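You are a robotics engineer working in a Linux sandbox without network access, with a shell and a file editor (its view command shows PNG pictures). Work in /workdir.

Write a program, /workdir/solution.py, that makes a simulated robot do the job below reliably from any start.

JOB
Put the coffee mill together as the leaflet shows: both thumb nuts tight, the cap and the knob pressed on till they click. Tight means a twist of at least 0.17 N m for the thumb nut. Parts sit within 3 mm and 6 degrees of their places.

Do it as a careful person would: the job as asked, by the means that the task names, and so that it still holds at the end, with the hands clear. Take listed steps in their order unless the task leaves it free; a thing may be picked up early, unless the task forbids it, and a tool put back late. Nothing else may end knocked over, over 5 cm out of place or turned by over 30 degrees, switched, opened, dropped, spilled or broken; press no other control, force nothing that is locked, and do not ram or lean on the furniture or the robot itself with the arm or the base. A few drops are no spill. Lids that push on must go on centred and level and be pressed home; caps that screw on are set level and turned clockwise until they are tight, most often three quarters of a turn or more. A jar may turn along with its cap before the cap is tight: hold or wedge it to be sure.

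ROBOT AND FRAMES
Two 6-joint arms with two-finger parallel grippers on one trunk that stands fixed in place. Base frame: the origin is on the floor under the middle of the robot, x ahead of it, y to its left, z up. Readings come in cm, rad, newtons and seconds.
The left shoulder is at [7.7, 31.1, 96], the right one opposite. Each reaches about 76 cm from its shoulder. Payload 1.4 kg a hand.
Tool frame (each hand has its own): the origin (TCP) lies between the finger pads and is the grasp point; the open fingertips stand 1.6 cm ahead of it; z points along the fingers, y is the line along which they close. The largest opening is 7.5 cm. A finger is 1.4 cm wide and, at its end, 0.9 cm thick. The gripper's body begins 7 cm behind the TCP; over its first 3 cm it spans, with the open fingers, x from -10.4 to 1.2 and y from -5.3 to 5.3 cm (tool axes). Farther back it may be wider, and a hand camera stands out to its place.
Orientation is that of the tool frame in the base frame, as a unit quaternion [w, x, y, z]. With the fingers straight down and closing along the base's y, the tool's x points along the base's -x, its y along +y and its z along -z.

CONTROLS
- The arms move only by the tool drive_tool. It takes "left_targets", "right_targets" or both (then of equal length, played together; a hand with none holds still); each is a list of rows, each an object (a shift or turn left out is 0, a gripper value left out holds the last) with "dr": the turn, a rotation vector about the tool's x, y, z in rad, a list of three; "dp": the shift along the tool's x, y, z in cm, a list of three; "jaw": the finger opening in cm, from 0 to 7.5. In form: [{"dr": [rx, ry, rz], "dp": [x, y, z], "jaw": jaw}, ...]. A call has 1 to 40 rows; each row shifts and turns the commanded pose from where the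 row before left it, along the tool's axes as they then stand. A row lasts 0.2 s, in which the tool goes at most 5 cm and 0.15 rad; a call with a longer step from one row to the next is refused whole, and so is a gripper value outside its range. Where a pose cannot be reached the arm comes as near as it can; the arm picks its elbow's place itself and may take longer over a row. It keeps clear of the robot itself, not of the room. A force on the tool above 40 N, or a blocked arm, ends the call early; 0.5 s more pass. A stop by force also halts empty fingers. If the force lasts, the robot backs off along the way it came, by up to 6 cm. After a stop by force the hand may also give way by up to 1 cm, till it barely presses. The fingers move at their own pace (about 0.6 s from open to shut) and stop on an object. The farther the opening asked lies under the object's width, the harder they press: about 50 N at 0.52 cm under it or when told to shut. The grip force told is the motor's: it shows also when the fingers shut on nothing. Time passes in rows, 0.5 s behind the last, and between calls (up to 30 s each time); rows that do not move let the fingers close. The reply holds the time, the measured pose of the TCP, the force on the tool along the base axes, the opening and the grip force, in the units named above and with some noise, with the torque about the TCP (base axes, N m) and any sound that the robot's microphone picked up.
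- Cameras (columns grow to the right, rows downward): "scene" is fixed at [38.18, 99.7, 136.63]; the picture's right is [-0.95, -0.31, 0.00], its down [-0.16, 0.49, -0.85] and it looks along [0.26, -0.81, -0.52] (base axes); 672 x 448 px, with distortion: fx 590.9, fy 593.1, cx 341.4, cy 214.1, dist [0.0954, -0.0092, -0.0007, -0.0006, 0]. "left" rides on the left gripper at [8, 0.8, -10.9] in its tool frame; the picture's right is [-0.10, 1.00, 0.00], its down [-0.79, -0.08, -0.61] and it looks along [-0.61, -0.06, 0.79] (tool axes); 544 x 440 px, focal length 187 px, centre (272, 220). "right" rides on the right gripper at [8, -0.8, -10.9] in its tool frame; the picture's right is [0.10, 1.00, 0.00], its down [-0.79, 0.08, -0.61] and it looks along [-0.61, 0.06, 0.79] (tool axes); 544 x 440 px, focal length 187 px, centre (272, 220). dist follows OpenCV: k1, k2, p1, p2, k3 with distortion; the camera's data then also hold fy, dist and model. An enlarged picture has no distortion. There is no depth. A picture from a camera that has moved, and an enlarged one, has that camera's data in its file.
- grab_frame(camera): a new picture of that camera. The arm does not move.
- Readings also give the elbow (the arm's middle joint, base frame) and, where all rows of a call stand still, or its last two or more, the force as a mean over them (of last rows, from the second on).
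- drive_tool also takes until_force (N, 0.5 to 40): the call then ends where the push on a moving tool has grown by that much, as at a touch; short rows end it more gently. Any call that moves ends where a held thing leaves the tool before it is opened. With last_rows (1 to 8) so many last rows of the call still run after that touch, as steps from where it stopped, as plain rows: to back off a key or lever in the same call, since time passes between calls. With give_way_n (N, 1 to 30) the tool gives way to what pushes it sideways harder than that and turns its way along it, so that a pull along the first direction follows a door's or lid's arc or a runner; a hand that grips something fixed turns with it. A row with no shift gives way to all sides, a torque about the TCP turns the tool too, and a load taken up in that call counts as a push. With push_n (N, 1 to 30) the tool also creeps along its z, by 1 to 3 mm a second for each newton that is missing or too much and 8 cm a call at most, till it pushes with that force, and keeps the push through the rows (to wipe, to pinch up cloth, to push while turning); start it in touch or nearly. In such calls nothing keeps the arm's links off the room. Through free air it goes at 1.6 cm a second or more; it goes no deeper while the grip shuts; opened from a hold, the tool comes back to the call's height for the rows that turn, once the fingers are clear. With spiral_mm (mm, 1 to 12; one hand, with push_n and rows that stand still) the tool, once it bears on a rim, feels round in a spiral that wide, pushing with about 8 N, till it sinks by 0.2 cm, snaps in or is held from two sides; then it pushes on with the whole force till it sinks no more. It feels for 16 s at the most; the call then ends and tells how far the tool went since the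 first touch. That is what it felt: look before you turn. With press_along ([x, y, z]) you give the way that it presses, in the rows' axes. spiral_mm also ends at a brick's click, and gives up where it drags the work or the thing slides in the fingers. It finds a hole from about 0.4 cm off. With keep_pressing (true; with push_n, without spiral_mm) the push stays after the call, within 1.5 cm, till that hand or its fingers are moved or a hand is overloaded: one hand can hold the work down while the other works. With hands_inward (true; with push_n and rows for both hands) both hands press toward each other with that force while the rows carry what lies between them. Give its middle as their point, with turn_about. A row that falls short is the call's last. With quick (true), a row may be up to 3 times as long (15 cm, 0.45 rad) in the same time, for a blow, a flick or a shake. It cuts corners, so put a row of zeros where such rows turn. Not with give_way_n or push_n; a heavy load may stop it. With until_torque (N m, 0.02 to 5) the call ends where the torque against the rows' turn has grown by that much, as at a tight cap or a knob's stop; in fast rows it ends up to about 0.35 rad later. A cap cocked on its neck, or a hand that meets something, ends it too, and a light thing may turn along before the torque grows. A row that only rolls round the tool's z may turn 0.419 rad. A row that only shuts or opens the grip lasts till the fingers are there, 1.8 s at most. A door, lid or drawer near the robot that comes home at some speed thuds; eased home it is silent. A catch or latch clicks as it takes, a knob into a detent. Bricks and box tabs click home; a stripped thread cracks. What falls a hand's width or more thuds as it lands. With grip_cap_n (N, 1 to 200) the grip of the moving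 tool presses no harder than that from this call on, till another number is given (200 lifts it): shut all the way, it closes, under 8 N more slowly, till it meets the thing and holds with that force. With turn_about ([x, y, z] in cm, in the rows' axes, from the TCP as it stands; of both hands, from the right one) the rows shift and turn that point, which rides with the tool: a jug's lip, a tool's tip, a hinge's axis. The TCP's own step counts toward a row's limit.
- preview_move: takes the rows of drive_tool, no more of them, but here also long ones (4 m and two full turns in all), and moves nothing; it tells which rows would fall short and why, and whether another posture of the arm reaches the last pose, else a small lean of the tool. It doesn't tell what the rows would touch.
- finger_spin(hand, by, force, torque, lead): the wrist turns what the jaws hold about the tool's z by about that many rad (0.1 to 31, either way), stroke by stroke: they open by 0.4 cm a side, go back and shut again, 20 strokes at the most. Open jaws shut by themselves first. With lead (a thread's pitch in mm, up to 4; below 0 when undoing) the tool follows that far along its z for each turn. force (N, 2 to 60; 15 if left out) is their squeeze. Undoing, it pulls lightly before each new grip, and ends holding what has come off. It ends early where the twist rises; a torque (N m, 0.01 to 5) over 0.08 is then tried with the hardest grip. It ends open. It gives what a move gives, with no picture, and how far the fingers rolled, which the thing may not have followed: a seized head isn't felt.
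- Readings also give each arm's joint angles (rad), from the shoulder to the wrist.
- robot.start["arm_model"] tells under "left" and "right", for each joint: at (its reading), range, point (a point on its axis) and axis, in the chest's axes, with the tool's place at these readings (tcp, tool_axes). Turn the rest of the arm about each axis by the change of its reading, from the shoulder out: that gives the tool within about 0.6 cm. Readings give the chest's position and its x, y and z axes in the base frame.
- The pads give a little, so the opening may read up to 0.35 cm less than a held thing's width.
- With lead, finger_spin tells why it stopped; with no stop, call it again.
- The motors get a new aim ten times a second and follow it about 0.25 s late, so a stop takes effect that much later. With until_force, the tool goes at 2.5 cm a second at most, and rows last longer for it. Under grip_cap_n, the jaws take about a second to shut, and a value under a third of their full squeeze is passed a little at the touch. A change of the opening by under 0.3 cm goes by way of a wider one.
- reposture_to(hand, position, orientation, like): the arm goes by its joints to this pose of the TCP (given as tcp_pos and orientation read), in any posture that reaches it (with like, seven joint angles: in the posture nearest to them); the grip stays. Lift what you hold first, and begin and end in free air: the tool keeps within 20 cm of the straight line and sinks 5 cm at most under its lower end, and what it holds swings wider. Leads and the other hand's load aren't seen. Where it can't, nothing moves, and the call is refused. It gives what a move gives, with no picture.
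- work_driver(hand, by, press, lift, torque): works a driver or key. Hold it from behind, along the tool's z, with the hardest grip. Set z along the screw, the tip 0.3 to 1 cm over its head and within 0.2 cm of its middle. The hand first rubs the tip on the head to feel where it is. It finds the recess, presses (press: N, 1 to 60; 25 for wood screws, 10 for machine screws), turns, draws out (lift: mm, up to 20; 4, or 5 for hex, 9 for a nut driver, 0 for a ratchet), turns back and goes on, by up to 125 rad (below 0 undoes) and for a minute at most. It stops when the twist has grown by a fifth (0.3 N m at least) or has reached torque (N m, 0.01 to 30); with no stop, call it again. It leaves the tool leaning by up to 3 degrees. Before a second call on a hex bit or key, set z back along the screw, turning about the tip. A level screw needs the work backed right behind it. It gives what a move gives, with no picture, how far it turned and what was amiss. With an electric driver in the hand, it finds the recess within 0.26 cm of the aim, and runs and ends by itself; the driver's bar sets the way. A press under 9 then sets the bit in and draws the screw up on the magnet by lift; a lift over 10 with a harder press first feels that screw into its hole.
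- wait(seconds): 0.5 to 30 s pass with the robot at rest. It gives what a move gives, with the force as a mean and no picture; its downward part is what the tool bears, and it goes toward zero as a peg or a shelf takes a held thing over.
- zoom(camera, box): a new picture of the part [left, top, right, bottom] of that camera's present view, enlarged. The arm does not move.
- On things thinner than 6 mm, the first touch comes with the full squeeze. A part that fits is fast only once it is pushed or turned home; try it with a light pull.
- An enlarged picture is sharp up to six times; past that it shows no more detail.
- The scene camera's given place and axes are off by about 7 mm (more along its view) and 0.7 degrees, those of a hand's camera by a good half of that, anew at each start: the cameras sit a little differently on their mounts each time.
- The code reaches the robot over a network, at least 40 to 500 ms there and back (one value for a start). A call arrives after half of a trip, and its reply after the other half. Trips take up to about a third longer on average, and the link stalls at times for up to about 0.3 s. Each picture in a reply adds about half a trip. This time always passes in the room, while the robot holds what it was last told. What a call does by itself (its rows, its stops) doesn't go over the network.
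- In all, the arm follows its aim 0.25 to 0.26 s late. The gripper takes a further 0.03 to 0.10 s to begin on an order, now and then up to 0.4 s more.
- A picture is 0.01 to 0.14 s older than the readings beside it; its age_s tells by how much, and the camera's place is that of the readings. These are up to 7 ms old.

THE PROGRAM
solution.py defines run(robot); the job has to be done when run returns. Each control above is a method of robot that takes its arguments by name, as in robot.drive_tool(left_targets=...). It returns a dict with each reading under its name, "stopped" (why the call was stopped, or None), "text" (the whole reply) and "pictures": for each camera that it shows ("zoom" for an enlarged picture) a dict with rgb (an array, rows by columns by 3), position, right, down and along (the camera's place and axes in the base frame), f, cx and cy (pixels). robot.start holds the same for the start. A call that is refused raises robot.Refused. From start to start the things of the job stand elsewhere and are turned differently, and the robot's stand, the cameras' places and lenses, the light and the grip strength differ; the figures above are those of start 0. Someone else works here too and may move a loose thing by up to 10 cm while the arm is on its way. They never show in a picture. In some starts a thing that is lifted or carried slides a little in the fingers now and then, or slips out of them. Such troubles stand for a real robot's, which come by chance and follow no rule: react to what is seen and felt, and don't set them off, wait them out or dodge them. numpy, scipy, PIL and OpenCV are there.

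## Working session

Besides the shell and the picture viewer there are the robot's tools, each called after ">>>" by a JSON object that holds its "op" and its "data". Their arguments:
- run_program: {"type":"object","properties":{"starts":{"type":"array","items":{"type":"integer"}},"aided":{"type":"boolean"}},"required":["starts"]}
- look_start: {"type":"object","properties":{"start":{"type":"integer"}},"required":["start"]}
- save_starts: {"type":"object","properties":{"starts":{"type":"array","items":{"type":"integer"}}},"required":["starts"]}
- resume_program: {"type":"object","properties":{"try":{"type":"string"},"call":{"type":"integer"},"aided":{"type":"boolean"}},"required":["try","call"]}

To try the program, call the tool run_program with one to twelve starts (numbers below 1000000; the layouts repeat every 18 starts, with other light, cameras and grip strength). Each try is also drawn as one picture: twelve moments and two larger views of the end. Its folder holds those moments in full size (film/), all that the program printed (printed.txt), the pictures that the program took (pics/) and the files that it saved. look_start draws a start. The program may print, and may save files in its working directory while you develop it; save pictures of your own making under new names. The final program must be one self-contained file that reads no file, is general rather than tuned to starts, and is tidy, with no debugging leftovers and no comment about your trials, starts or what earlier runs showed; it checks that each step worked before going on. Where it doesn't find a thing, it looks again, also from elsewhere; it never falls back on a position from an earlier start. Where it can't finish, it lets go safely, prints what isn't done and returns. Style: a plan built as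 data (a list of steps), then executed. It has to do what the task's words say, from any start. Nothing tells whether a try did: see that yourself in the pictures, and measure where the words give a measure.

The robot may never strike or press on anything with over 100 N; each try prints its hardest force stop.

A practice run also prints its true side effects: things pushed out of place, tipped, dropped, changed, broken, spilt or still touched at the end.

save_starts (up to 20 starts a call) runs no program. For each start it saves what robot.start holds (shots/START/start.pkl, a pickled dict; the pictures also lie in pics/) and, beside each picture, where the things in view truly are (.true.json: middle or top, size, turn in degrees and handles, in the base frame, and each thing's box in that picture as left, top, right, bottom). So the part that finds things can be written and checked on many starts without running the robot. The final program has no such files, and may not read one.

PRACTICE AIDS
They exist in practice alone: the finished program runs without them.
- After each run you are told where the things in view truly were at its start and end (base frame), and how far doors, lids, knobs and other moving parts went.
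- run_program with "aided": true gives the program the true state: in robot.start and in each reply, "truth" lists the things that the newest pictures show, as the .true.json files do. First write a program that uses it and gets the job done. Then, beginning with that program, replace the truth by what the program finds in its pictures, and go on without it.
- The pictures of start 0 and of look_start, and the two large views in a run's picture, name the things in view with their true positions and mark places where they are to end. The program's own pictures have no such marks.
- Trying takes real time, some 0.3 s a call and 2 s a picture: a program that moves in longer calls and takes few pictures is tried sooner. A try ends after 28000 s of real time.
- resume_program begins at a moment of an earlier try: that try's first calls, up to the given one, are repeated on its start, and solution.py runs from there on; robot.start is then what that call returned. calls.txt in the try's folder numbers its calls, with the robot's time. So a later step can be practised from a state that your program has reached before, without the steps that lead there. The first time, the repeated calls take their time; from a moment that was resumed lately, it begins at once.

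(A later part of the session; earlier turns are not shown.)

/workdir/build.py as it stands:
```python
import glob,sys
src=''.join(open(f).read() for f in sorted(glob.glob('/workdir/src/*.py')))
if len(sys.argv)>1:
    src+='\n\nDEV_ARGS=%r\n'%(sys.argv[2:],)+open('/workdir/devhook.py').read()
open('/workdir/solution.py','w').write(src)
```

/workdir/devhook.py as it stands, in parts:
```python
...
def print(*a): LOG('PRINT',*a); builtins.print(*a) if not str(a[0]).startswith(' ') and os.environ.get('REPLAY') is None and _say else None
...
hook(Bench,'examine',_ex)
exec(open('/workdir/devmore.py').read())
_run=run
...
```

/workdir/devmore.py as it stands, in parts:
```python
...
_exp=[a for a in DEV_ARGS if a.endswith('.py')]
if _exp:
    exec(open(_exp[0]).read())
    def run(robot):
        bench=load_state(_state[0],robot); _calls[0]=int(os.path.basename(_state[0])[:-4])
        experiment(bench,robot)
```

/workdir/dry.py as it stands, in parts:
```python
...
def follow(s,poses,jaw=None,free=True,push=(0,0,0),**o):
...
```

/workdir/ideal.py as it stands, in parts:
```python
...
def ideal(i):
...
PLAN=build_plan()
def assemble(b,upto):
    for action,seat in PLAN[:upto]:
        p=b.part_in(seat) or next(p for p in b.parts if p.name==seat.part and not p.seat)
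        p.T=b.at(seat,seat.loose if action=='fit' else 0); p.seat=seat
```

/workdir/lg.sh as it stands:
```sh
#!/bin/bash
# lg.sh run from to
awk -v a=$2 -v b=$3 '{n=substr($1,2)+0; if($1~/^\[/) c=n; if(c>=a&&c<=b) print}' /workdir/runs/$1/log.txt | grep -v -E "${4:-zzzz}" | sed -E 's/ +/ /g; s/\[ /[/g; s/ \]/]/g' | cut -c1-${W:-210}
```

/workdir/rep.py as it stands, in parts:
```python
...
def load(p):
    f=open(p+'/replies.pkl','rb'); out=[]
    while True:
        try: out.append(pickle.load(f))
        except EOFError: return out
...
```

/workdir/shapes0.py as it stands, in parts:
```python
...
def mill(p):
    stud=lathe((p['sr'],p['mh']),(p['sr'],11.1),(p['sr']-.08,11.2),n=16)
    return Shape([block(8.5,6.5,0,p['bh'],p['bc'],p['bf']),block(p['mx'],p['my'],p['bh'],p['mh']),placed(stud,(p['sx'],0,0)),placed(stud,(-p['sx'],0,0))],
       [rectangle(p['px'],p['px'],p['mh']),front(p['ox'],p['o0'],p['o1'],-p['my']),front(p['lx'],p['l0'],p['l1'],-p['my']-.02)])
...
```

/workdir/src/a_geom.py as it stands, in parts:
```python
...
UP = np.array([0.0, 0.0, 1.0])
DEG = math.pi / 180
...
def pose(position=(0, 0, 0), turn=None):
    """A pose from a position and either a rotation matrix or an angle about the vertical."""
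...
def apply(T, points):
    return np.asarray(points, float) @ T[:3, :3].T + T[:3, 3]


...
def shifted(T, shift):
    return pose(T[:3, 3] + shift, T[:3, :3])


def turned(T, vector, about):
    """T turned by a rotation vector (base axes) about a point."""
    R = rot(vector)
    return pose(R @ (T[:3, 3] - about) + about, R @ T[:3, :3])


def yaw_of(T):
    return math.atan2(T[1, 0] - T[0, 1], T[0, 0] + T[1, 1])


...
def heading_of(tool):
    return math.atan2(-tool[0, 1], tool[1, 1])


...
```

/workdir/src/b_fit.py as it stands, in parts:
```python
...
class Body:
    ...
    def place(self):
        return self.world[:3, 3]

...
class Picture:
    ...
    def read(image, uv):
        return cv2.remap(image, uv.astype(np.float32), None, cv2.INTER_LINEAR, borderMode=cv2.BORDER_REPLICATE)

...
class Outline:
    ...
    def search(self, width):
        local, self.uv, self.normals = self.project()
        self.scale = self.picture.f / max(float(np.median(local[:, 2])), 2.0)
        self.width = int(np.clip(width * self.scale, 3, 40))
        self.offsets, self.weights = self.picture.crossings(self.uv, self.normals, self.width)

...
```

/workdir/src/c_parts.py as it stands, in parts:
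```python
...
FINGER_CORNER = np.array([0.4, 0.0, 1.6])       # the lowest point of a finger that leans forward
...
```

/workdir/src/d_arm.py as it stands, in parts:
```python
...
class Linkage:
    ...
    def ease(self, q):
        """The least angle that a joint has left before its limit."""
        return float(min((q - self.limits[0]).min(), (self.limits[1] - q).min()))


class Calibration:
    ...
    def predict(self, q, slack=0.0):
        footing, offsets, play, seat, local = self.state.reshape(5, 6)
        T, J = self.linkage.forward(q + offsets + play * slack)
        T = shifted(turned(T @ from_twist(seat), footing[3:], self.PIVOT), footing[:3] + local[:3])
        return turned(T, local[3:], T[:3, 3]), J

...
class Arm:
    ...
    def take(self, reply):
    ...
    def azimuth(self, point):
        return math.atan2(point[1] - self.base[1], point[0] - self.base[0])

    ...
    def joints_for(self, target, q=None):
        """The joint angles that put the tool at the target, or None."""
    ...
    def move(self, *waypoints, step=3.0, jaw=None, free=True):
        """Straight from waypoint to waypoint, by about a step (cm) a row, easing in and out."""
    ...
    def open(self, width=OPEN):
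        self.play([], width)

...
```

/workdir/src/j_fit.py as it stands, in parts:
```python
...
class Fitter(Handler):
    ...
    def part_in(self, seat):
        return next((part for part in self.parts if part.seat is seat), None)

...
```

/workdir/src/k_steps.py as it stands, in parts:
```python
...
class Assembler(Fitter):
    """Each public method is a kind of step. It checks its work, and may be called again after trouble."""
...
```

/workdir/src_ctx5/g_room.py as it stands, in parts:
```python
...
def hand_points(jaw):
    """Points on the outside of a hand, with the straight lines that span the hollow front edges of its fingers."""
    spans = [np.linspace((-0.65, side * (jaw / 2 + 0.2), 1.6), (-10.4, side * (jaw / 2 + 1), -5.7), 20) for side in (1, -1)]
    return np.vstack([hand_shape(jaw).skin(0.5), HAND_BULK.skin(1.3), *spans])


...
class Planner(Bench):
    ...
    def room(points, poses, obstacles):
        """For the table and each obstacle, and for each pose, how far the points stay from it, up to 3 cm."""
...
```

View /workdir/runs/022_start19/film.png

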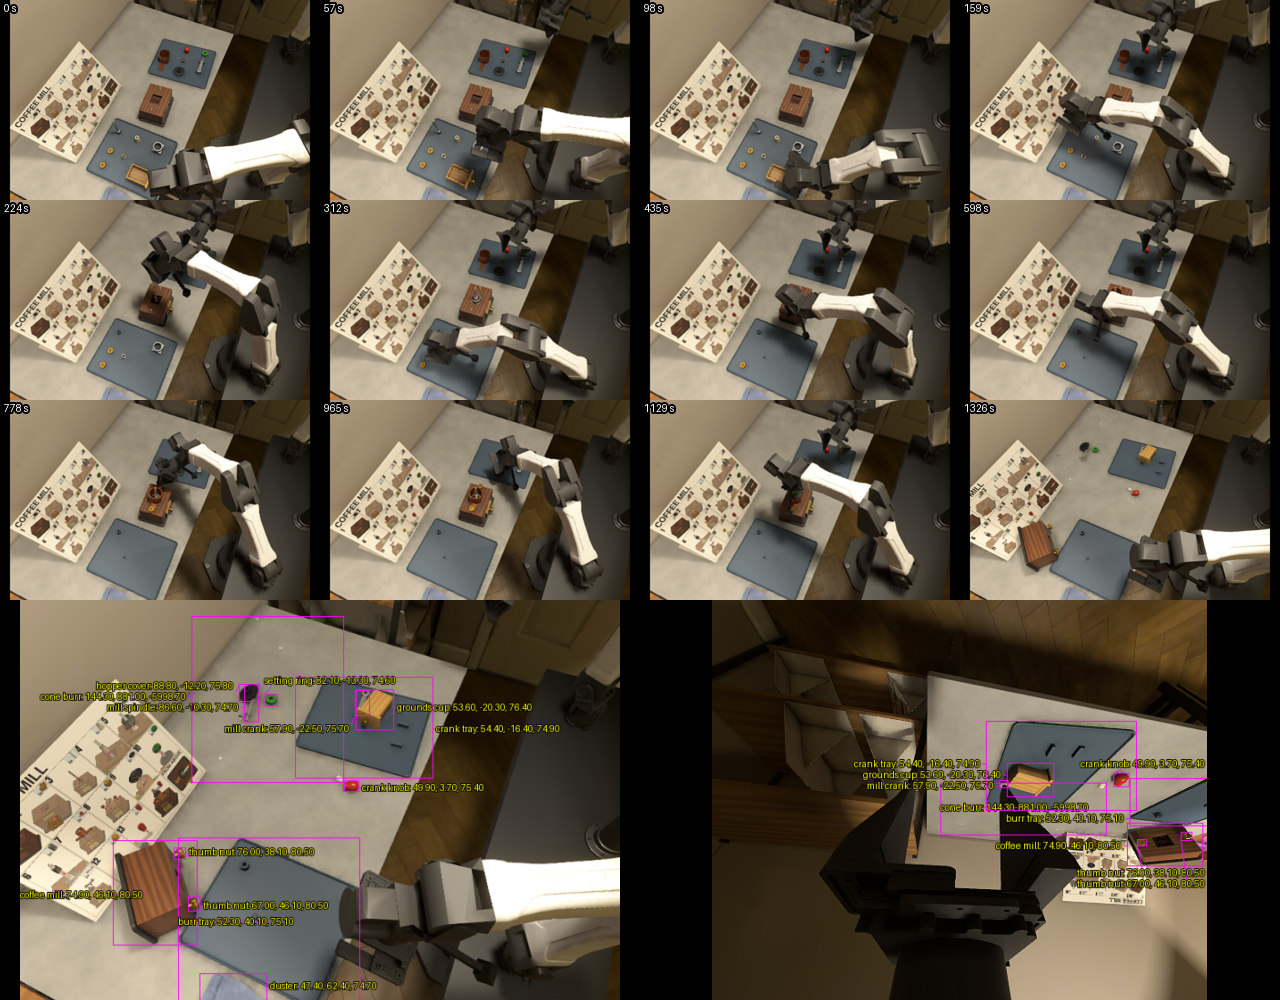

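```bash
cd /workdir; cat > /tmp/r1.py <<'EOF'
import pickle,sys,numpy as np
np.set_printoptions(precision=3,suppress=True,linewidth=200)
f=open(sys.argv[1]+'/replies.pkl','rb'); a,b,side=int(sys.argv[2]),int(sys.argv[3]),sys.argv[4]
for k in range(b+1):
    n,kw,r=pickle.load(f)
    if k>=a and n=='drive_tool':
        rows=kw.get(side+'_targets')
        if rows is None: continue
        print(k,round(r['clock'],1),len(rows),r[side+'_tcp_pos'],r[side+'_joint angles'],r[side+'_wrist_force'],r[side+'_ft_torque'],r[side+'_grip_width'],[l for l in r['text'].split('\n') if not l.startswith(('left','right_','clock','chest','right joints'))])
EOF
python /tmp/r1.py runs/022_start19 601 607 right;  python /tmp/r1.py runs/022_start19 628 636 right
```

```text
601 840.9 4 [54.6, 9.31, 88.26] [0.648, 0.806, 0.0, 1.414, -0.11, 1.401, -0.162] [-0.7, -2.1, 0.1] [0.02, -0.03, -0.02] 3.16 []
602 841.7 1 [54.39, 9.54, 88.17] [0.653, 0.808, 0.0, 1.41, -0.103, 1.405, -0.159] [0.2, -1.3, 0.5] [-0.01, 0.0, -0.01] 3.16 []
603 843.7 7 [56.36, 9.64, 88.83] [0.511, 1.18, 0.0, 0.607, 0.646, 0.744, -0.897] [-1.9, -0.7, 0.4] [-0.03, 0.02, 0.01] 3.21 []
604 847.7 13 [53.77, 10.29, 87.03] [0.817, 0.935, 0.0, 1.159, 0.175, 2.129, 0.436] [1.8, -0.6, -0.7] [-0.03, 0.01, 0.07] 2.19 []
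605 851.2 13 [56.4, 9.72, 89.07] [0.513, 1.176, 0.0, 0.606, 0.646, 0.747, -0.899] [-3.0, -0.5, 1.5] [0.0, -0.03, -0.02] 3.21 []
606 855.2 13 [53.69, 10.27, 86.98] [0.817, 0.934, 0.0, 1.164, 0.178, 2.128, 0.431] [-0.7, -2.2, 0.1] [0.03, 0.06, 0.1] 2.17 []
607 858.5 13 [56.31, 9.57, 88.69] [0.511, 1.173, 0.0, 0.625, 0.635, 0.744, -0.892] [-2.4, -2.0, 0.3] [0.01, -0.04, -0.03] 3.15 []
628 929.0 13 [53.81, 10.21, 86.92] [0.815, 0.935, 0.0, 1.168, 0.168, 2.129, 0.429] [0.2, -1.8, 0.2] [-0.07, -0.02, 0.07] 2.18 []
629 932.5 13 [56.46, 9.63, 88.95] [0.51, 1.178, 0.0, 0.607, 0.641, 0.738, -0.899] [-2.8, -2.4, 2.4] [0.01, -0.04, -0.05] 3.16 []
630 936.9 13 [54.0, 10.29, 87.02] [0.815, 0.942, 0.0, 1.152, 0.173, 2.136, 0.436] [-2.3, -2.8, 1.1] [0.14, -0.06, 0.12] 2.18 []
631 940.2 13 [56.31, 9.57, 88.53] [0.51, 1.178, 0.0, 0.623, 0.632, 0.737, -0.892] [-3.7, -2.5, 2.7] [0.0, -0.04, -0.05] 3.15 []
632 941.4 1 [55.95, 9.13, 86.37] [0.508, 1.218, 0.0, 0.604, 0.668, 0.744, -0.901] [-3.4, -0.7, -0.1] [0.08, -0.14, -0.1] 2.17 []
633 942.5 3 [54.62, 8.78, 84.81] [0.524, 1.107, 0.0, 0.874, 0.489, 0.801, -0.798] [3.2, -0.7, 0.2] [-0.05, 0.04, 0.64] 2.23 []
634 943.3 1 [55.56, 9.09, 86.41] [0.518, 1.098, 0.0, 0.85, 0.468, 0.796, -0.799] [1.9, 0.3, 1.8] [-0.08, -0.03, 0.12] 2.23 []
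635 945.5 7 [54.76, 9.33, 87.37] [0.644, 0.829, 0.0, 1.398, -0.105, 1.4, -0.159] [1.7, 1.1, -0.7] [-0.01, 0.02, 0.05] 3.11 []
636 946.8 3 [54.24, 8.29, 88.04] [0.634, 0.78, 0.0, 1.457, -0.113, 1.388, -0.164] [1.4, 1.9, -1.2] [-0.02, 0.05, -0.02] 3.11 []
```

```bash
cd /workdir; cat > exp/sw1.py <<'EOF'
def run(robot):
    b=Assembler(robot); arm=b.right
    def rep(tag,r): builtins.print(tag,round(r['clock'],1),r['right_tcp_pos'],np.array(arm.lag/DEG).round(1),r['right_wrist_force'])
    q0=np.array([0.1,0.808,1.41,-0.103,1.405,-0.159]); T0=arm.calibration.predict(q0)[0]
    arm.move(shifted(T0,10*UP)); arm.move(T0)
    c=apply(T0,FINGER_CORNER); h0=heading_of(T0)
    def swing(end,rate=.14,**o):
        s=heading_of(arm.T); hs=np.linspace(s,end,int(abs(end-s)/rate)+2)[1:]
        return arm.follow([turned(T0,(h-h0)*UP,c) for h in hs],free=False,**o)
    def wait():
        r=robot.wait(seconds=0.5); arm.take(r); rep('  wait',r)
    builtins.print(T0[:3,3])
    rep('high',swing(h0+44*DEG)); builtins.print(arm.q); wait(); wait()
    rep('6',swing(h0+38*DEG,.04)); wait(); wait()
    rep('low',swing(h0-44*DEG)); wait()
    rep('high',swing(h0+44*DEG)); wait(); wait()
    rep('low',swing(h0-44*DEG)); wait()
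    rep('30',swing(h0+30*DEG)); builtins.print(arm.q); wait(); wait()
EOF
cat > /tmp/e4.py <<'EOF'
s=open('/workdir/devmore.py').read()
s=s.replace("""    exec(open(_exp[0]).read())
    def run(robot):""","""    exec(open(_exp[0]).read())
if _exp and _state:
    def run(robot):""")
open('/workdir/devmore.py','w').write(s)
EOF
python /tmp/e4.py; python build.py dev /workdir/exp/sw1.py
```

```text
(no output)
```

>>> {"op": "run_program", "data": {"starts": [19]}}

```text
start 19: the program ran to its end; ended at 32 s after 18 calls; force stops 0; side effects: none; picture: runs/023_start19/film.png
truly, at the start (base frame, cm): coffee mill middle [54.9, 15.1, 79.6], turned -83.0 degrees; grounds cup middle [46.3, 46.3, 76.6], turned -88.0 degrees; mill spindle middle [65.2, 33.5, 81.4], turned -88.0 degrees; cone burr middle [55.7, 33.2, 76.3], turned -88.0 degrees; coil spring middle [57.3, 42.2, 75.7], turned -88.0 degrees; ring burr middle [45.7, 32.7, 76.0], turned -88.0 degrees; bean hopper middle [64.0, -13.4, 77.2], turned -84.0 degrees; hopper cover middle [53.5, -9.4, 75.5], turned -84.0 degrees; setting ring middle [45.2, -26.6, 75.1], turned -84.0 degrees; mill crank middle [44.2, -16.9, 76.8], turned -84.0 degrees; thumb nut middle [63.6, 49.0, 75.3], turned -88.0 degrees; thumb nut middle [63.8, 42.5, 75.3], turned -88.0 degrees; spindle cap middle [54.3, -16.9, 75.3], turned -84.0 degrees; crank knob middle [55.0, -23.9, 76.3], turned -84.0 degrees; duster middle [47.4, 62.4, 74.7]; burr tray middle [53.9, 40.1, 75.1], turned -88.0 degrees
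truly, at the end (base frame, cm): coffee mill middle [54.9, 15.1, 79.6], turned -83.0 degrees; grounds cup middle [46.3, 46.3, 76.6], turned -88.0 degrees; mill spindle middle [65.2, 33.5, 81.4], turned -88.0 degrees; cone burr middle [55.7, 33.2, 76.3], turned -88.0 degrees; coil spring middle [57.3, 42.2, 75.7], turned -88.0 degrees; ring burr middle [45.7, 32.7, 76.0], turned -88.0 degrees; bean hopper middle [64.0, -13.4, 77.2], turned -84.0 degrees; hopper cover middle [53.5, -9.4, 75.5], turned -84.0 degrees; setting ring middle [45.2, -26.6, 75.1], turned -84.0 degrees; mill crank middle [44.2, -16.9, 76.8], turned -84.0 degrees; thumb nut middle [63.6, 49.0, 75.3], turned -88.0 degrees; thumb nut middle [63.8, 42.5, 75.3], turned -88.0 degrees; spindle cap middle [54.3, -16.9, 75.3], turned -84.0 degrees; crank knob middle [55.0, -23.9, 76.3], turned -84.0 degrees; crank tray middle [54.2, -16.4, 74.9], turned -84.0 degrees; duster middle [47.4, 62.4, 74.7]
[ 67.91 -21.73  88.14]
high 8.5 [68.63, -22.56, 88.29] [-0.2  1.4 -1.7  1.8 -0.5 -0.5] [-3.6, 0.4, -1.4]
[-0.05  1.21  0.55  0.72  0.69 -0.86]
  wait 9.6 [68.28, -22.57, 87.86] [-0.2  1.4 -2.3  1.2 -0.5 -0.5] [-3.4, 0.8, 0.0]
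  wait 10.7 [68.42, -22.58, 88.13] [-0.2  1.4 -1.8  1.3 -0.5 -0.5] [-2.6, 0.9, 0.2]
6 11.8 [68.24, -22.4, 87.66] [ 0.3 -1.4  1.  -1.2  0.3  0.7] [3.8, -0.7, 0.7]
  wait 12.9 [68.19, -22.37, 87.44] [ 0.3 -1.4  0.5 -0.8  0.3  0.7] [3.4, -0.6, -0.2]
  wait 14.0 [68.18, -22.37, 87.44] [ 0.3 -1.4  0.5 -0.8  0.3  0.7] [3.4, -0.5, 0.1]
low 16.8 [67.91, -20.96, 87.97] [ 0.4  1.1 -1.3  0.9  0.8  0.7] [-1.8, -0.2, -0.5]
  wait 17.8 [67.89, -20.88, 87.95] [ 0.3  1.  -1.2  0.9  0.8  0.7] [-1.8, -1.0, -0.3]
high 20.9 [68.64, -22.52, 88.39] [-0.3  1.5 -1.6  1.6 -0.6 -0.3] [-3.1, 0.8, 0.0]
  wait 22.0 [68.27, -22.52, 87.99] [-0.2  1.3 -1.6  0.6 -0.6 -0.3] [-3.3, 1.2, -0.5]
  wait 23.0 [68.44, -22.56, 88.26] [-0.2  1.3 -1.1  0.6 -0.6 -0.3] [-3.7, 0.1, -1.5]
low 26.1 [68.19, -20.82, 88.42] [ 0.4  0.9 -0.2  0.5  0.7  0.4] [-2.0, -1.1, 0.1]
  wait 27.2 [68.35, -20.75, 88.71] [0.3 0.9 0.3 0.4 0.7 0.4] [-0.7, -0.6, 0.7]
30 29.8 [68.24, -22.35, 88.14] [-0.2  0.8 -0.7  0.7 -0.3 -0.6] [-3.4, 0.6, 0.3]
[-0.02  0.96  1.08  0.25  0.88 -0.57]
  wait 30.9 [68.23, -22.37, 88.14] [-0.2  0.9 -0.7  0.6 -0.3 -0.6] [-2.4, -0.7, 0.3]
  wait 31.9 [68.23, -22.38, 88.15] [-0.1  0.9 -0.7  0.6 -0.3 -0.6] [-3.0, 1.0, 0.0]
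```

```bash
cd /workdir; cat > /tmp/t1.py <<'EOF'
exec(open('/workdir/ideal.py').read())
def stroke(self, arm, part, tilt, jaw, emin):
    hold, obstacles, middle = part.kind.hold(0, tilt), self.obstacles(part), arm.azimuth(part.place)
    best, run, q = [], [], None
    for heading in middle + np.arange(88, -89, -4) * DEG:
        tool = pose(part.place, heading) @ hold
        q = arm.joints_for(tool, q)
        fits = q is not None and arm.linkage.ease(q) > 0.15 and q[2]>emin and self.room(hand_points(jaw), [tool], obstacles).min() > 0.45
        run = run + [heading] if fits else []
        best = max(best, run, key=len)
    return round((best[0]-best[-1])/DEG) if best else 0
for i in range(int(sys.argv[1]),18,2):
    b=ideal(i); assemble(b,10); out=[]
    for seat in (PLAN[7][1],PLAN[9][1]):
        nut=b.part_in(seat)
        out.append(' '.join(f"{arm.side[0]}{[stroke(b,arm,nut,t,3.15,.9) for t in (35,45,55,62)]}" for arm in b.arms))
    print(i,b.mill.place[:2],round(yaw_of(b.mill.T)/DEG),' | '.join(out))
EOF
export OMP_NUM_THREADS=1; python /tmp/t1.py 0 > /tmp/o0 & python /tmp/t1.py 1 > /tmp/o1; wait; cat /tmp/o0 /tmp/o1 | sort -n
```

```text
0 [51.6 11.5] -89 l[40, 104, 108, 108] r[0, 0, 0, 4] | l[28, 44, 48, 52] r[28, 92, 96, 104]
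1 [54.9 15.1] -83 l[36, 104, 108, 108] r[0, 0, 0, 0] | l[28, 36, 44, 48] r[0, 40, 76, 88]
2 [51.9 13.8] -100 l[24, 92, 92, 92] r[0, 0, 0, 0] | l[28, 60, 64, 68] r[20, 96, 112, 120]
3 [53.   9.3] -89 l[32, 104, 108, 104] r[0, 0, 0, 8] | l[24, 36, 44, 44] r[28, 88, 100, 104]
4 [52.1  9.3] -81 l[48, 116, 116, 120] r[0, 0, 12, 24] | l[16, 28, 36, 36] r[28, 80, 92, 96]
5 [52.2 11.8] -94 l[28, 100, 100, 100] r[0, 0, 0, 0] | l[28, 48, 52, 56] r[20, 92, 104, 108]
6 [54.9  4.8] -117 l[24, 60, 68, 72] r[0, 0, 0, 0] | l[28, 56, 64, 68] r[56, 120, 128, 136]
7 [55.1  9.2] -100 l[24, 84, 88, 88] r[0, 0, 0, 0] | l[28, 44, 52, 56] r[16, 96, 104, 112]
8 [52.8  3.4] -98 l[28, 92, 96, 100] r[0, 0, 8, 16] | l[12, 32, 40, 44] r[44, 104, 112, 116]
9 [51.3 11.3] -83 l[44, 116, 116, 112] r[0, 0, 4, 16] | l[28, 40, 40, 44] r[28, 80, 92, 100]
10 [51.5 14. ] -78 l[48, 116, 120, 116] r[0, 0, 0, 12] | l[28, 36, 40, 44] r[0, 68, 84, 92]
11 [52.1 14.8] -93 l[32, 96, 100, 100] r[0, 0, 0, 0] | l[28, 56, 60, 64] r[0, 80, 100, 108]
12 [51.2 16.5] -72 l[52, 120, 120, 120] r[0, 0, 0, 12] | l[28, 36, 40, 44] r[0, 52, 72, 84]
13 [50.8 14.5] -90 l[36, 104, 104, 104] r[0, 0, 0, 0] | l[28, 56, 56, 60] r[12, 88, 100, 108]
14 [52.6  8.5] -91 l[32, 104, 108, 104] r[0, 0, 0, 12] | l[24, 36, 44, 48] r[28, 92, 100, 108]
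15 [52.7  4.5] -80 l[48, 120, 120, 120] r[0, 8, 24, 36] | l[0, 12, 20, 28] r[28, 84, 92, 92]
16 [53.5  2.9] -91 l[28, 100, 104, 104] r[0, 0, 16, 24] | l[0, 20, 32, 36] r[32, 96, 104, 108]
17 [50.2 20.1] -79 l[40, 108, 108, 108] r[0, 0, 0, 0] | l[28, 56, 56, 56] r[0, 40, 80, 88]
```

```bash
cd /workdir; cat > st.py <<'EOF'
# per run: attempts (feed results) per step, troubles.  python st.py 022
import glob,re,sys
for d in sorted(glob.glob('/workdir/runs/%s_start*'%sys.argv[1]),key=lambda d:int(d.split('start')[1])):
    out=[]
    for l in open(d+'/log.txt'):
        if '=== STEP' in l: w=l.split(); out.append('| '+w[4][0]+':'+w[-1][:5]+'@'+w[0][1:])
        elif ' feed ' in l: out.append('%.1f'%float(l.split(' feed ')[1].split()[0]))
        elif 'CHECK' in l: m=re.search(r'(True|False) (\S+) (\S+)',l); out.append('c%s/%s'%(m[2],m[3][1:]) if m[1]=='True' else 'UNSEEN')
        elif 'PRINT' in l: out.append('!!'+l.split(': ')[-1].strip()[:28])
        elif 'settle False 8' in l: out.append('s8')
    print(d.split('start')[1],' '.join(out))
EOF
python st.py 022;  W=200 ./lg.sh 022_start19 334 351 "route|learn|sight"
```

```text
19 | f:cup@35 0.2 c4.56/.58 | p:cup@77 0.1 c0.09/.7 | f:spind@92 -0.0 c0.04/.73 | f:burr@128 -0.0 c0.02/.73 | f:burr@184 -0.1 c0.03/.72 | f:sprin@218 0.1 c0.04/.63 | f:hoppe@262 -0.3 c0.07/.71 | f:nut@311 0.7 0.7 0.7 0.6 0.7 0.7 0.8 !!the thumb nut does not go in | f:nut@408 0.7 -0.1 c0.64/.65 | t:nut@444 c0.02/.61 | f:nut@527 0.7 0.7 0.1 c0.68/.52 | t:nut@595 c0.28/.66 | f:cover@642 0.6 0.5 0.6 c0.03/.68 | f:ring@703 -0.1 c0.07/.69 | f:crank@754 0.1 c0.03/.6 | p:cap@802 -0.1 c0.02/.77 | p:knob@847 1.1 !!the force on the tool passed | p:knob@885 -2.3 !!the crank knob did not click | p:knob@904 -10.4 !!the crank knob did not click | p:knob@916 -12.0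 !!the crank knob did not click | p:knob@928 -11.9 !!the crank knob did not click !!press_on crank knob
22 | f:cup@30 0.2 c4.45/.64 | p:cup@71 -0.1 c0.11/.71 | f:spind@86 -0.1 c0.02/.77 | f:burr@124 -0.0 c0.03/.75 | f:burr@172 !!the ring burr is not where i | f:burr@175 -0.1 c0.05/.71 | f:sprin@214 -0.0 c0.07/.62 | f:hoppe@253 -0.1 c0.08/.66 | f:nut@293 0.0 c0.63/.62 | t:nut@330 c0.03/.64 | f:nut@412 -0.1 c0.59/.6 | t:nut@450 c0.07/.61 | f:cover@540 -0.1 c0.03/.63 | f:ring@581 -0.1 c0.07/.68 | f:crank@626 -0.1 c-0.02/.68 | p:cap@674 0.6 s8 -0.1 c-0.01/.7 | p:knob@749 1.2 s8 -0.3 c0.0/.77 !![814 1349s] PRINT The mill i
26 | f:cup@29 4.6 0.2 c4.52/.57 | p:cup@82 0.1 c0.07/.7 | f:spind@98 -0.0 c0.02/.75 | f:burr@132 -0.1 c-0.01/.77 | f:burr@174 1.5 -0.1 c0.04/.73 | f:sprin@228 0.0 c-0.03/.58 | f:hoppe@274 -0.0 c0.11/.68 | f:nut@311 -0.1 c0.6/.63 | t:nut@358 c0.09/.61 | f:nut@448 s8 0.7 0.1 c0.65/.62 | t:nut@502 c0.09/.6 | f:cover@582 s8 0.1 c0.02/.66 | f:ring@634 2.5 -0.0 c0.07/.74 | f:crank@681 -0.1 c-0.05/.67 | p:cap@730 -0.2 c-0.01/.75 | p:knob@785 -0.4 c0.04/.82 !![831 1306s] PRINT The mill i
31 | f:cup@29 4.4 4.4 4.3 4.4 s8 4.4 s8 4.4 0.2 c4.44/.58 | p:cup@135 0.2 c0.07/.7 | f:spind@150 -0.1 c0.03/.73 | f:burr@184 -0.0 c0.07/.71 | f:burr@228 -0.1 c0.03/.71 | f:sprin@265 0.0 c0.06/.65 | f:hoppe@314 !!the part slipped out of the  | f:hoppe@326 !!the part slipped out of the  | f:hoppe@328 !!the part slipped out of the  | f:hoppe@330 !!the part slipped out of the  | f:hoppe@332 !!the part slipped out of the  !!fit hopper, fit thumb nut, t
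[335 440s] play left 1 at [54.04 20.89 87.28] lag [0.4 0.7 0.4 -0.54 0.61 0.13] sag [-0.06 0.02 -0.18 -0.04 -0. -0.03] F [-0.9 0.7 -0.9] jaw 2.12
[335 440s] settle True 1 [0.06 0.02 0.1 0.3 -0.11 -0.01]
[336 441s] play left 1 at [54.34 20.84 86.9] lag [0.33 1.23 0.38 -0.09 0.49 -0.27] sag [-0.06 0.02 -0.18 -0.04 -0. -0.03] F [-1.6 -0.5 1.9] jaw 2.12
[336 441s] settle False 1 [-0.25 0.06 -0.52 0.12 0.44 0.19]
[337 442s] play left 2 at [54.51 20.92 86.91] lag [-0.06 1.1 0.85 0.08 0.46 0.44] sag [-0.06 0.02 -0.18 -0.04 -0. -0.03] F [0. 1. 2.8] jaw 2.12
[338 444s] play left 9 at [54.17 21.04 86.91] lag [-0.06 0.14 1.23 1.75 0.84 0.32] sag [-0.06 0.02 -0.18 -0.04 -0. -0.03] F [1.6 -1.3 1.5] jaw 2.12
[338 444s] feed 0.67 [1.6 -1.3 1.5]
[339 445s] play left 2 at [53.84 20.87 87.22] lag [0.17 -1.09 -0.73 0.14 -0.07 0.33] sag [-0.06 0.02 -0.18 -0.04 -0. -0.03] F [-0.4 -0.5 -0.9] jaw 2.12
[343 447s] play left 1 at [54.34 20.74 87.85] lag [0.1 -0.68 -0.53 -0.24 -0.06 -0.15] sag [-0.06 0.02 -0.18 -0.04 -0. -0.03] F [-0.2 -0.6 -0.5] jaw 2.12
[344 448s] play left 1 at [54.27 20.92 87.65] lag [0.19 0.87 -0.45 0.6 0.38 -0.15] sag [-0.06 0.02 -0.18 -0.04 -0. -0.03] F [-1.4 0.2 -0.1] jaw 2.12
[345 449s] play left 1 at [54.06 20.94 87.17] lag [0.16 0.8 -0.42 0.22 0.15 0.4] sag [-0.06 0.02 -0.18 -0.04 -0. -0.03] F [-2. -0.2 -0.1] jaw 2.12
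[346 449s] play left 1 at [54.05 20.92 87.17] lag [0.16 -0.94 -0.39 0.1 -0.35 -0.2] sag [-0.06 0.02 -0.18 -0.04 -0. -0.03] F [-0.3 -0.3 -1.7] jaw 2.12
[347 450s] play left 1 at [54.19 20.88 87.63] lag [0.14 -0.81 -0.32 0.2 -0.51 -0.2] sag [-0.06 0.02 -0.18 -0.04 -0. -0.03] F [0.9 -0.4 -0.9] jaw 2.12
[348 451s] play left 1 at [54.13 20.89 87.6] lag [0.2 0.89 -0.3 0.04 -0.23 0.46] sag [-0.06 0.02 -0.18 -0.04 -0. -0.03] F [-2.1 -0.5 0.] jaw 2.12
[348 451s] settle True 6 [-0.01 -0.02 -0.23 -0.06 -0.07 0.16]
[349 452s] play left 1 at [54.23 20.76 86.94] lag [0.12 1.54 -0.29 -0.44 -0.23 0.23] sag [-0.06 0.02 -0.18 -0.04 -0. -0.03] F [-2.2 0.3 2.] jaw 2.12
[349 452s] settle False 1 [-0.1 0.12 -0.56 0.03 -0.39 0.12]
[350 453s] play left 2 at [54.58 20.83 86.91] lag [-0.09 0.95 1.09 -0.04 0.53 0.2] sag [-0.06 0.02 -0.18 -0.04 -0. -0.03] F [-0.7 0.6 3.7] jaw 2.12
[351 455s] play left 9 at [54.24 20.82 86.9] lag [-0.22 0.11 1.09 2.21 0.81 0.37] sag [-0.06 0.02 -0.18 -0.04 -0. -0.03] F [2. -0.7 2.6] jaw 2.12
[351 455s] feed 0.68 [2. -0.7 2.6]
```

```bash
cd /workdir; W=330 ./lg.sh 022_start31 44 124 "route|learn|examine|STATE" | sed -E "s/sight \{.*\} inhand \[[^]]*\]/sight/; s/ guide .*//; s/ sag \[[^]]*\]//; s/ jaw .*//" | grep -B1 -A4 -E "settle" | grep -v -E "^--" | awk '/play left 1 at/{last=$0; next} /settle/{print last} {print}' | cut -c1-130 | head -60
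```

```text
[47 122s] play left 1 at [37.09 14.72 79.4] lag [-0.28 0.72 -0.97 0.45 0.51 0.49] F [-1.7 1. 0.3]
[47 122s] settle True 1 [0.24 -0.11 0.17 0.06 0.21 0.12]
[48 123s] play left 3 at [38.27 14.67 79.4] lag [-0.24 0.52 -0.63 0.69 -0.35 -0.2] F [-1.1 0.8 0.4]
[51 123s] sight part [0.02 -14.96 1.27 0.31 0.39 -0.36]
[53 126s] play left 1 at [38.58 14.59 79.56] lag [-0.14 0.43 -0.31 0.55 -0.22 -0.11] F [-1.2 0.5 -1.1]
[53 126s] settle True 2 [-0. -0.01 0.01 0.06 0.1 -0.]
[54 127s] play left 4 at [38.97 14.62 79.24] lag [-0.81 1.09 -1.16 -0.68 -0.55 -1.01] F [-8.4 0.3 5.3]
[55 130s] play left 9 at [39.16 14.39 79.72] lag [0.03 0.54 -1.32 -2.27 0.68 0.22] F [-2. 1. -0.7]
[55 130s] feed 4.41 [-2. 1. -0.7]
[56 131s] play left 3 at [38.17 14.73 79.54] lag [0.29 -0.48 -0.06 0.98 0.57 0.33] F [0.2 -0.8 -2.1]
[62 134s] play left 1 at [38.5 14.66 79.57] lag [-0.43 -0.56 -0.05 -0.22 -0.75 -0.53] F [0.8 0.5 -0.2]
[62 134s] settle True 3 [0.05 0. -0.06 0.49 0.54 0.53]
[63 136s] play left 4 at [38.95 14.66 79.22] lag [-0.6 0.94 -1.51 0.26 -0.2 -0.46] F [-6.6 1.2 4.3]
[64 138s] play left 9 at [39.16 14.36 79.69] lag [-0.08 0.31 -1.37 -1.99 0.4 0.27] F [-2.2 1.1 -0.4]
[64 138s] feed 4.41 [-2.2 1.1 -0.4]
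[65 140s] play left 3 at [38.17 14.66 79.47] lag [0.1 -0.66 0.26 0.64 0.2 0.26] F [1.7 0. -1.2]
[72 144s] play left 1 at [38.41 14.57 79.63] lag [-0.12 -0.64 0.26 -0.55 -0.17 -0.35] F [0.3 0. -1.]
[72 144s] settle True 4 [0.15 0.01 -0.01 0.36 0.35 0.19]
[73 146s] play left 4 at [39. 14.62 79.25] lag [-0.5 0.62 -1.14 0.12 -0.21 -0.64] F [-5. 1. 2.1]
[74 148s] play left 9 at [39.21 14.39 79.73] lag [-0.08 0.25 -1.24 -2.25 0.25 0.27] F [-2.3 1.4 -1.]
[74 148s] feed 4.35 [-2.3 1.4 -1.]
[75 150s] play left 3 at [38.09 14.58 79.53] lag [0.06 -0.65 0.41 0.13 0.39 0.13] F [1.4 -0.6 -1.2]
[80 152s] play left 1 at [38.37 14.64 79.58] lag [-0.46 -0.61 0.09 0.04 -0.35 -0.13] F [1.1 -0.5 -1.]
[80 152s] settle True 2 [0.22 0.01 -0.05 0.53 -0.24 0.63]
[81 154s] play left 4 at [38.98 14.52 79.23] lag [-0.69 0.81 -1.08 -0.04 0.47 -0.53] F [-6.1 0.8 3.8]
[82 156s] play left 9 at [39.15 14.38 79.7] lag [-0.11 0.56 -1.29 -2.53 0.26 0.34] F [-3.1 2.2 -0.6]
[82 156s] feed 4.42 [-3.1 2.2 -0.6]
[83 157s] play left 3 at [38.03 14.53 79.37] lag [-0.06 -0.62 0.12 0.62 0.25 0.07] F [-0.1 0.6 -0.9]
[94 165s] play left 1 at [38.59 14.48 79.67] lag [-0.4 -0.49 0.01 0.13 -0.39 -0.19] F [1.1 -0.5 -0.9]
[94 165s] settle False 8 [-0.05 0.26 -0.17 0.59 0.99 0.67]
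[95 167s] play left 4 at [39.01 14.48 79.23] lag [-0.96 0.69 -1.03 -0.38 -0.16 -0.25] F [-6.5 1.1 4.]
[96 169s] play left 9 at [39.16 14.41 79.67] lag [-0.13 0.24 -1.28 -2.27 0.45 0.33] F [-2.1 2.4 -0.4]
[96 169s] feed 4.42 [-2.1 2.4 -0.4]
[97 170s] play left 3 at [38.12 14.88 79.43] lag [0.31 -0.67 0.01 0.77 0.48 0.36] F [0.3 -0.1 -1.1]
[108 178s] play left 1 at [38.14 14.73 79.49] lag [-0. -0.42 -0.2 -0.07 0.27 -0.55] F [0.4 -0.5 -1.4]
[108 178s] settle False 8 [0.46 -0.13 0.12 0.73 -0.18 0.62]
[109 180s] play left 4 at [38.92 14.6 79.2] lag [-0.35 0.43 -0.99 0.48 0.61 -0.21] F [-3. 0.6 -0.3]
[110 181s] play left 4 at [39.04 14.52 79.3] lag [-1.04 1.39 -1.4 -1.26 -0.5 -0.88] F [-8.4 0.6 6.3]
[111 184s] play left 9 at [39.23 14.33 79.66] lag [-0.13 0.25 -1.13 -2.57 0.16 0.35] F [-2.4 1.9 -0.1]
[111 184s] feed 4.36 [-2.4 1.9 -0.1]
[120 190s] play left 1 at [38.49 14.77 79.56] lag [-0.25 -0.53 0.27 -0.75 -0.37 -0.13] F [1.4 -0.2 -2.4]
[120 190s] settle True 5 [0.12 -0.07 0.01 0.44 -0.33 0.49]
[121 191s] play left 4 at [39.65 14.64 79.54] lag [-0.35 0.72 -0.59 0.53 0.11 -0.29] F [-0.8 1.1 0.6]
[122 193s] play left 4 at [40.8 14.58 79.53] lag [-0.35 0.72 -0.61 0.57 -0.55 -0.35] F [-1.1 -0.1 0.1]
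[123 194s] play left 4 at [41.93 14.59 79.51] lag [-0.34 0.72 -0.86 1.02 -0.6 -0.26] F [-0.8 0.2 -0.6]
[124 196s] play left 4 at [43.1 14.58 79.5] lag [-0.3 0.68 -0.78 0.99 -0.57 -0.27] F [-1. 0.5 -1.1]
```

```bash
cd /workdir; python /tmp/r1.py runs/022_start31 321 329 right | cut -c1-260; W=200 ./lg.sh 022_start31 323 325 "learn|play" | grep route
```

```text
321 440.2 1 [59.05, -16.4, 79.36] [0.251, 0.775, 0.0, 1.948, -0.646, 1.573, 0.012] [-0.5, -1.2, 0.8] [-0.03, 0.04, -0.04] 5.87 []
322 441.4 3 [59.16, -16.68, 81.52] [0.244, 0.712, 0.0, 1.948, -0.583, 1.573, 0.01] [1.3, 0.6, -3.6] [0.04, 0.02, -0.02] 5.87 []
325 449.1 21 [56.0, -7.78, 91.37] [0.461, 0.471, 0.0, 1.929, -0.386, 1.742, 0.119] [0.0, -1.1, 1.1] [0.07, 0.02, 0.04] 1.71 ['stopped in row 8 (right hand): the held thing left the tool; the commanded pose is now the measured one']
326 449.9 1 [56.46, -7.85, 91.85] [0.457, 0.473, 0.0, 1.932, -0.421, 1.744, 0.115] [0.1, 1.2, -0.1] [0.02, 0.02, -0.01] 0.0 []
327 454.2 15 [50.6, 14.5, 101.27] [0.894, 0.813, 0.0, 0.871, 0.485, 2.094, 0.379] [-1.3, -2.6, -1.1] [0.01, -0.04, -0.02] 0.0 []
328 455.0 1 [51.05, 14.64, 101.56] [0.89, 0.812, 0.0, 0.88, 0.449, 2.094, 0.379] [1.4, 1.0, 1.2] [0.01, 0.04, 0.02] 0.0 []
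329 456.2 1 [50.48, 14.51, 100.99] [0.895, 0.813, 0.0, 0.878, 0.48, 2.094, 0.374] [-0.6, -1.6, -0.2] [-0.01, 0.02, -0.02] 0.0 []
[323 441s] route left [[30.0, 42.0, 100.0]] cpu 0.3
[324 446s] route right [[45.0, 9.0, 105.0], [50.0, 14.0, 101.0]] cpu 0.5
```

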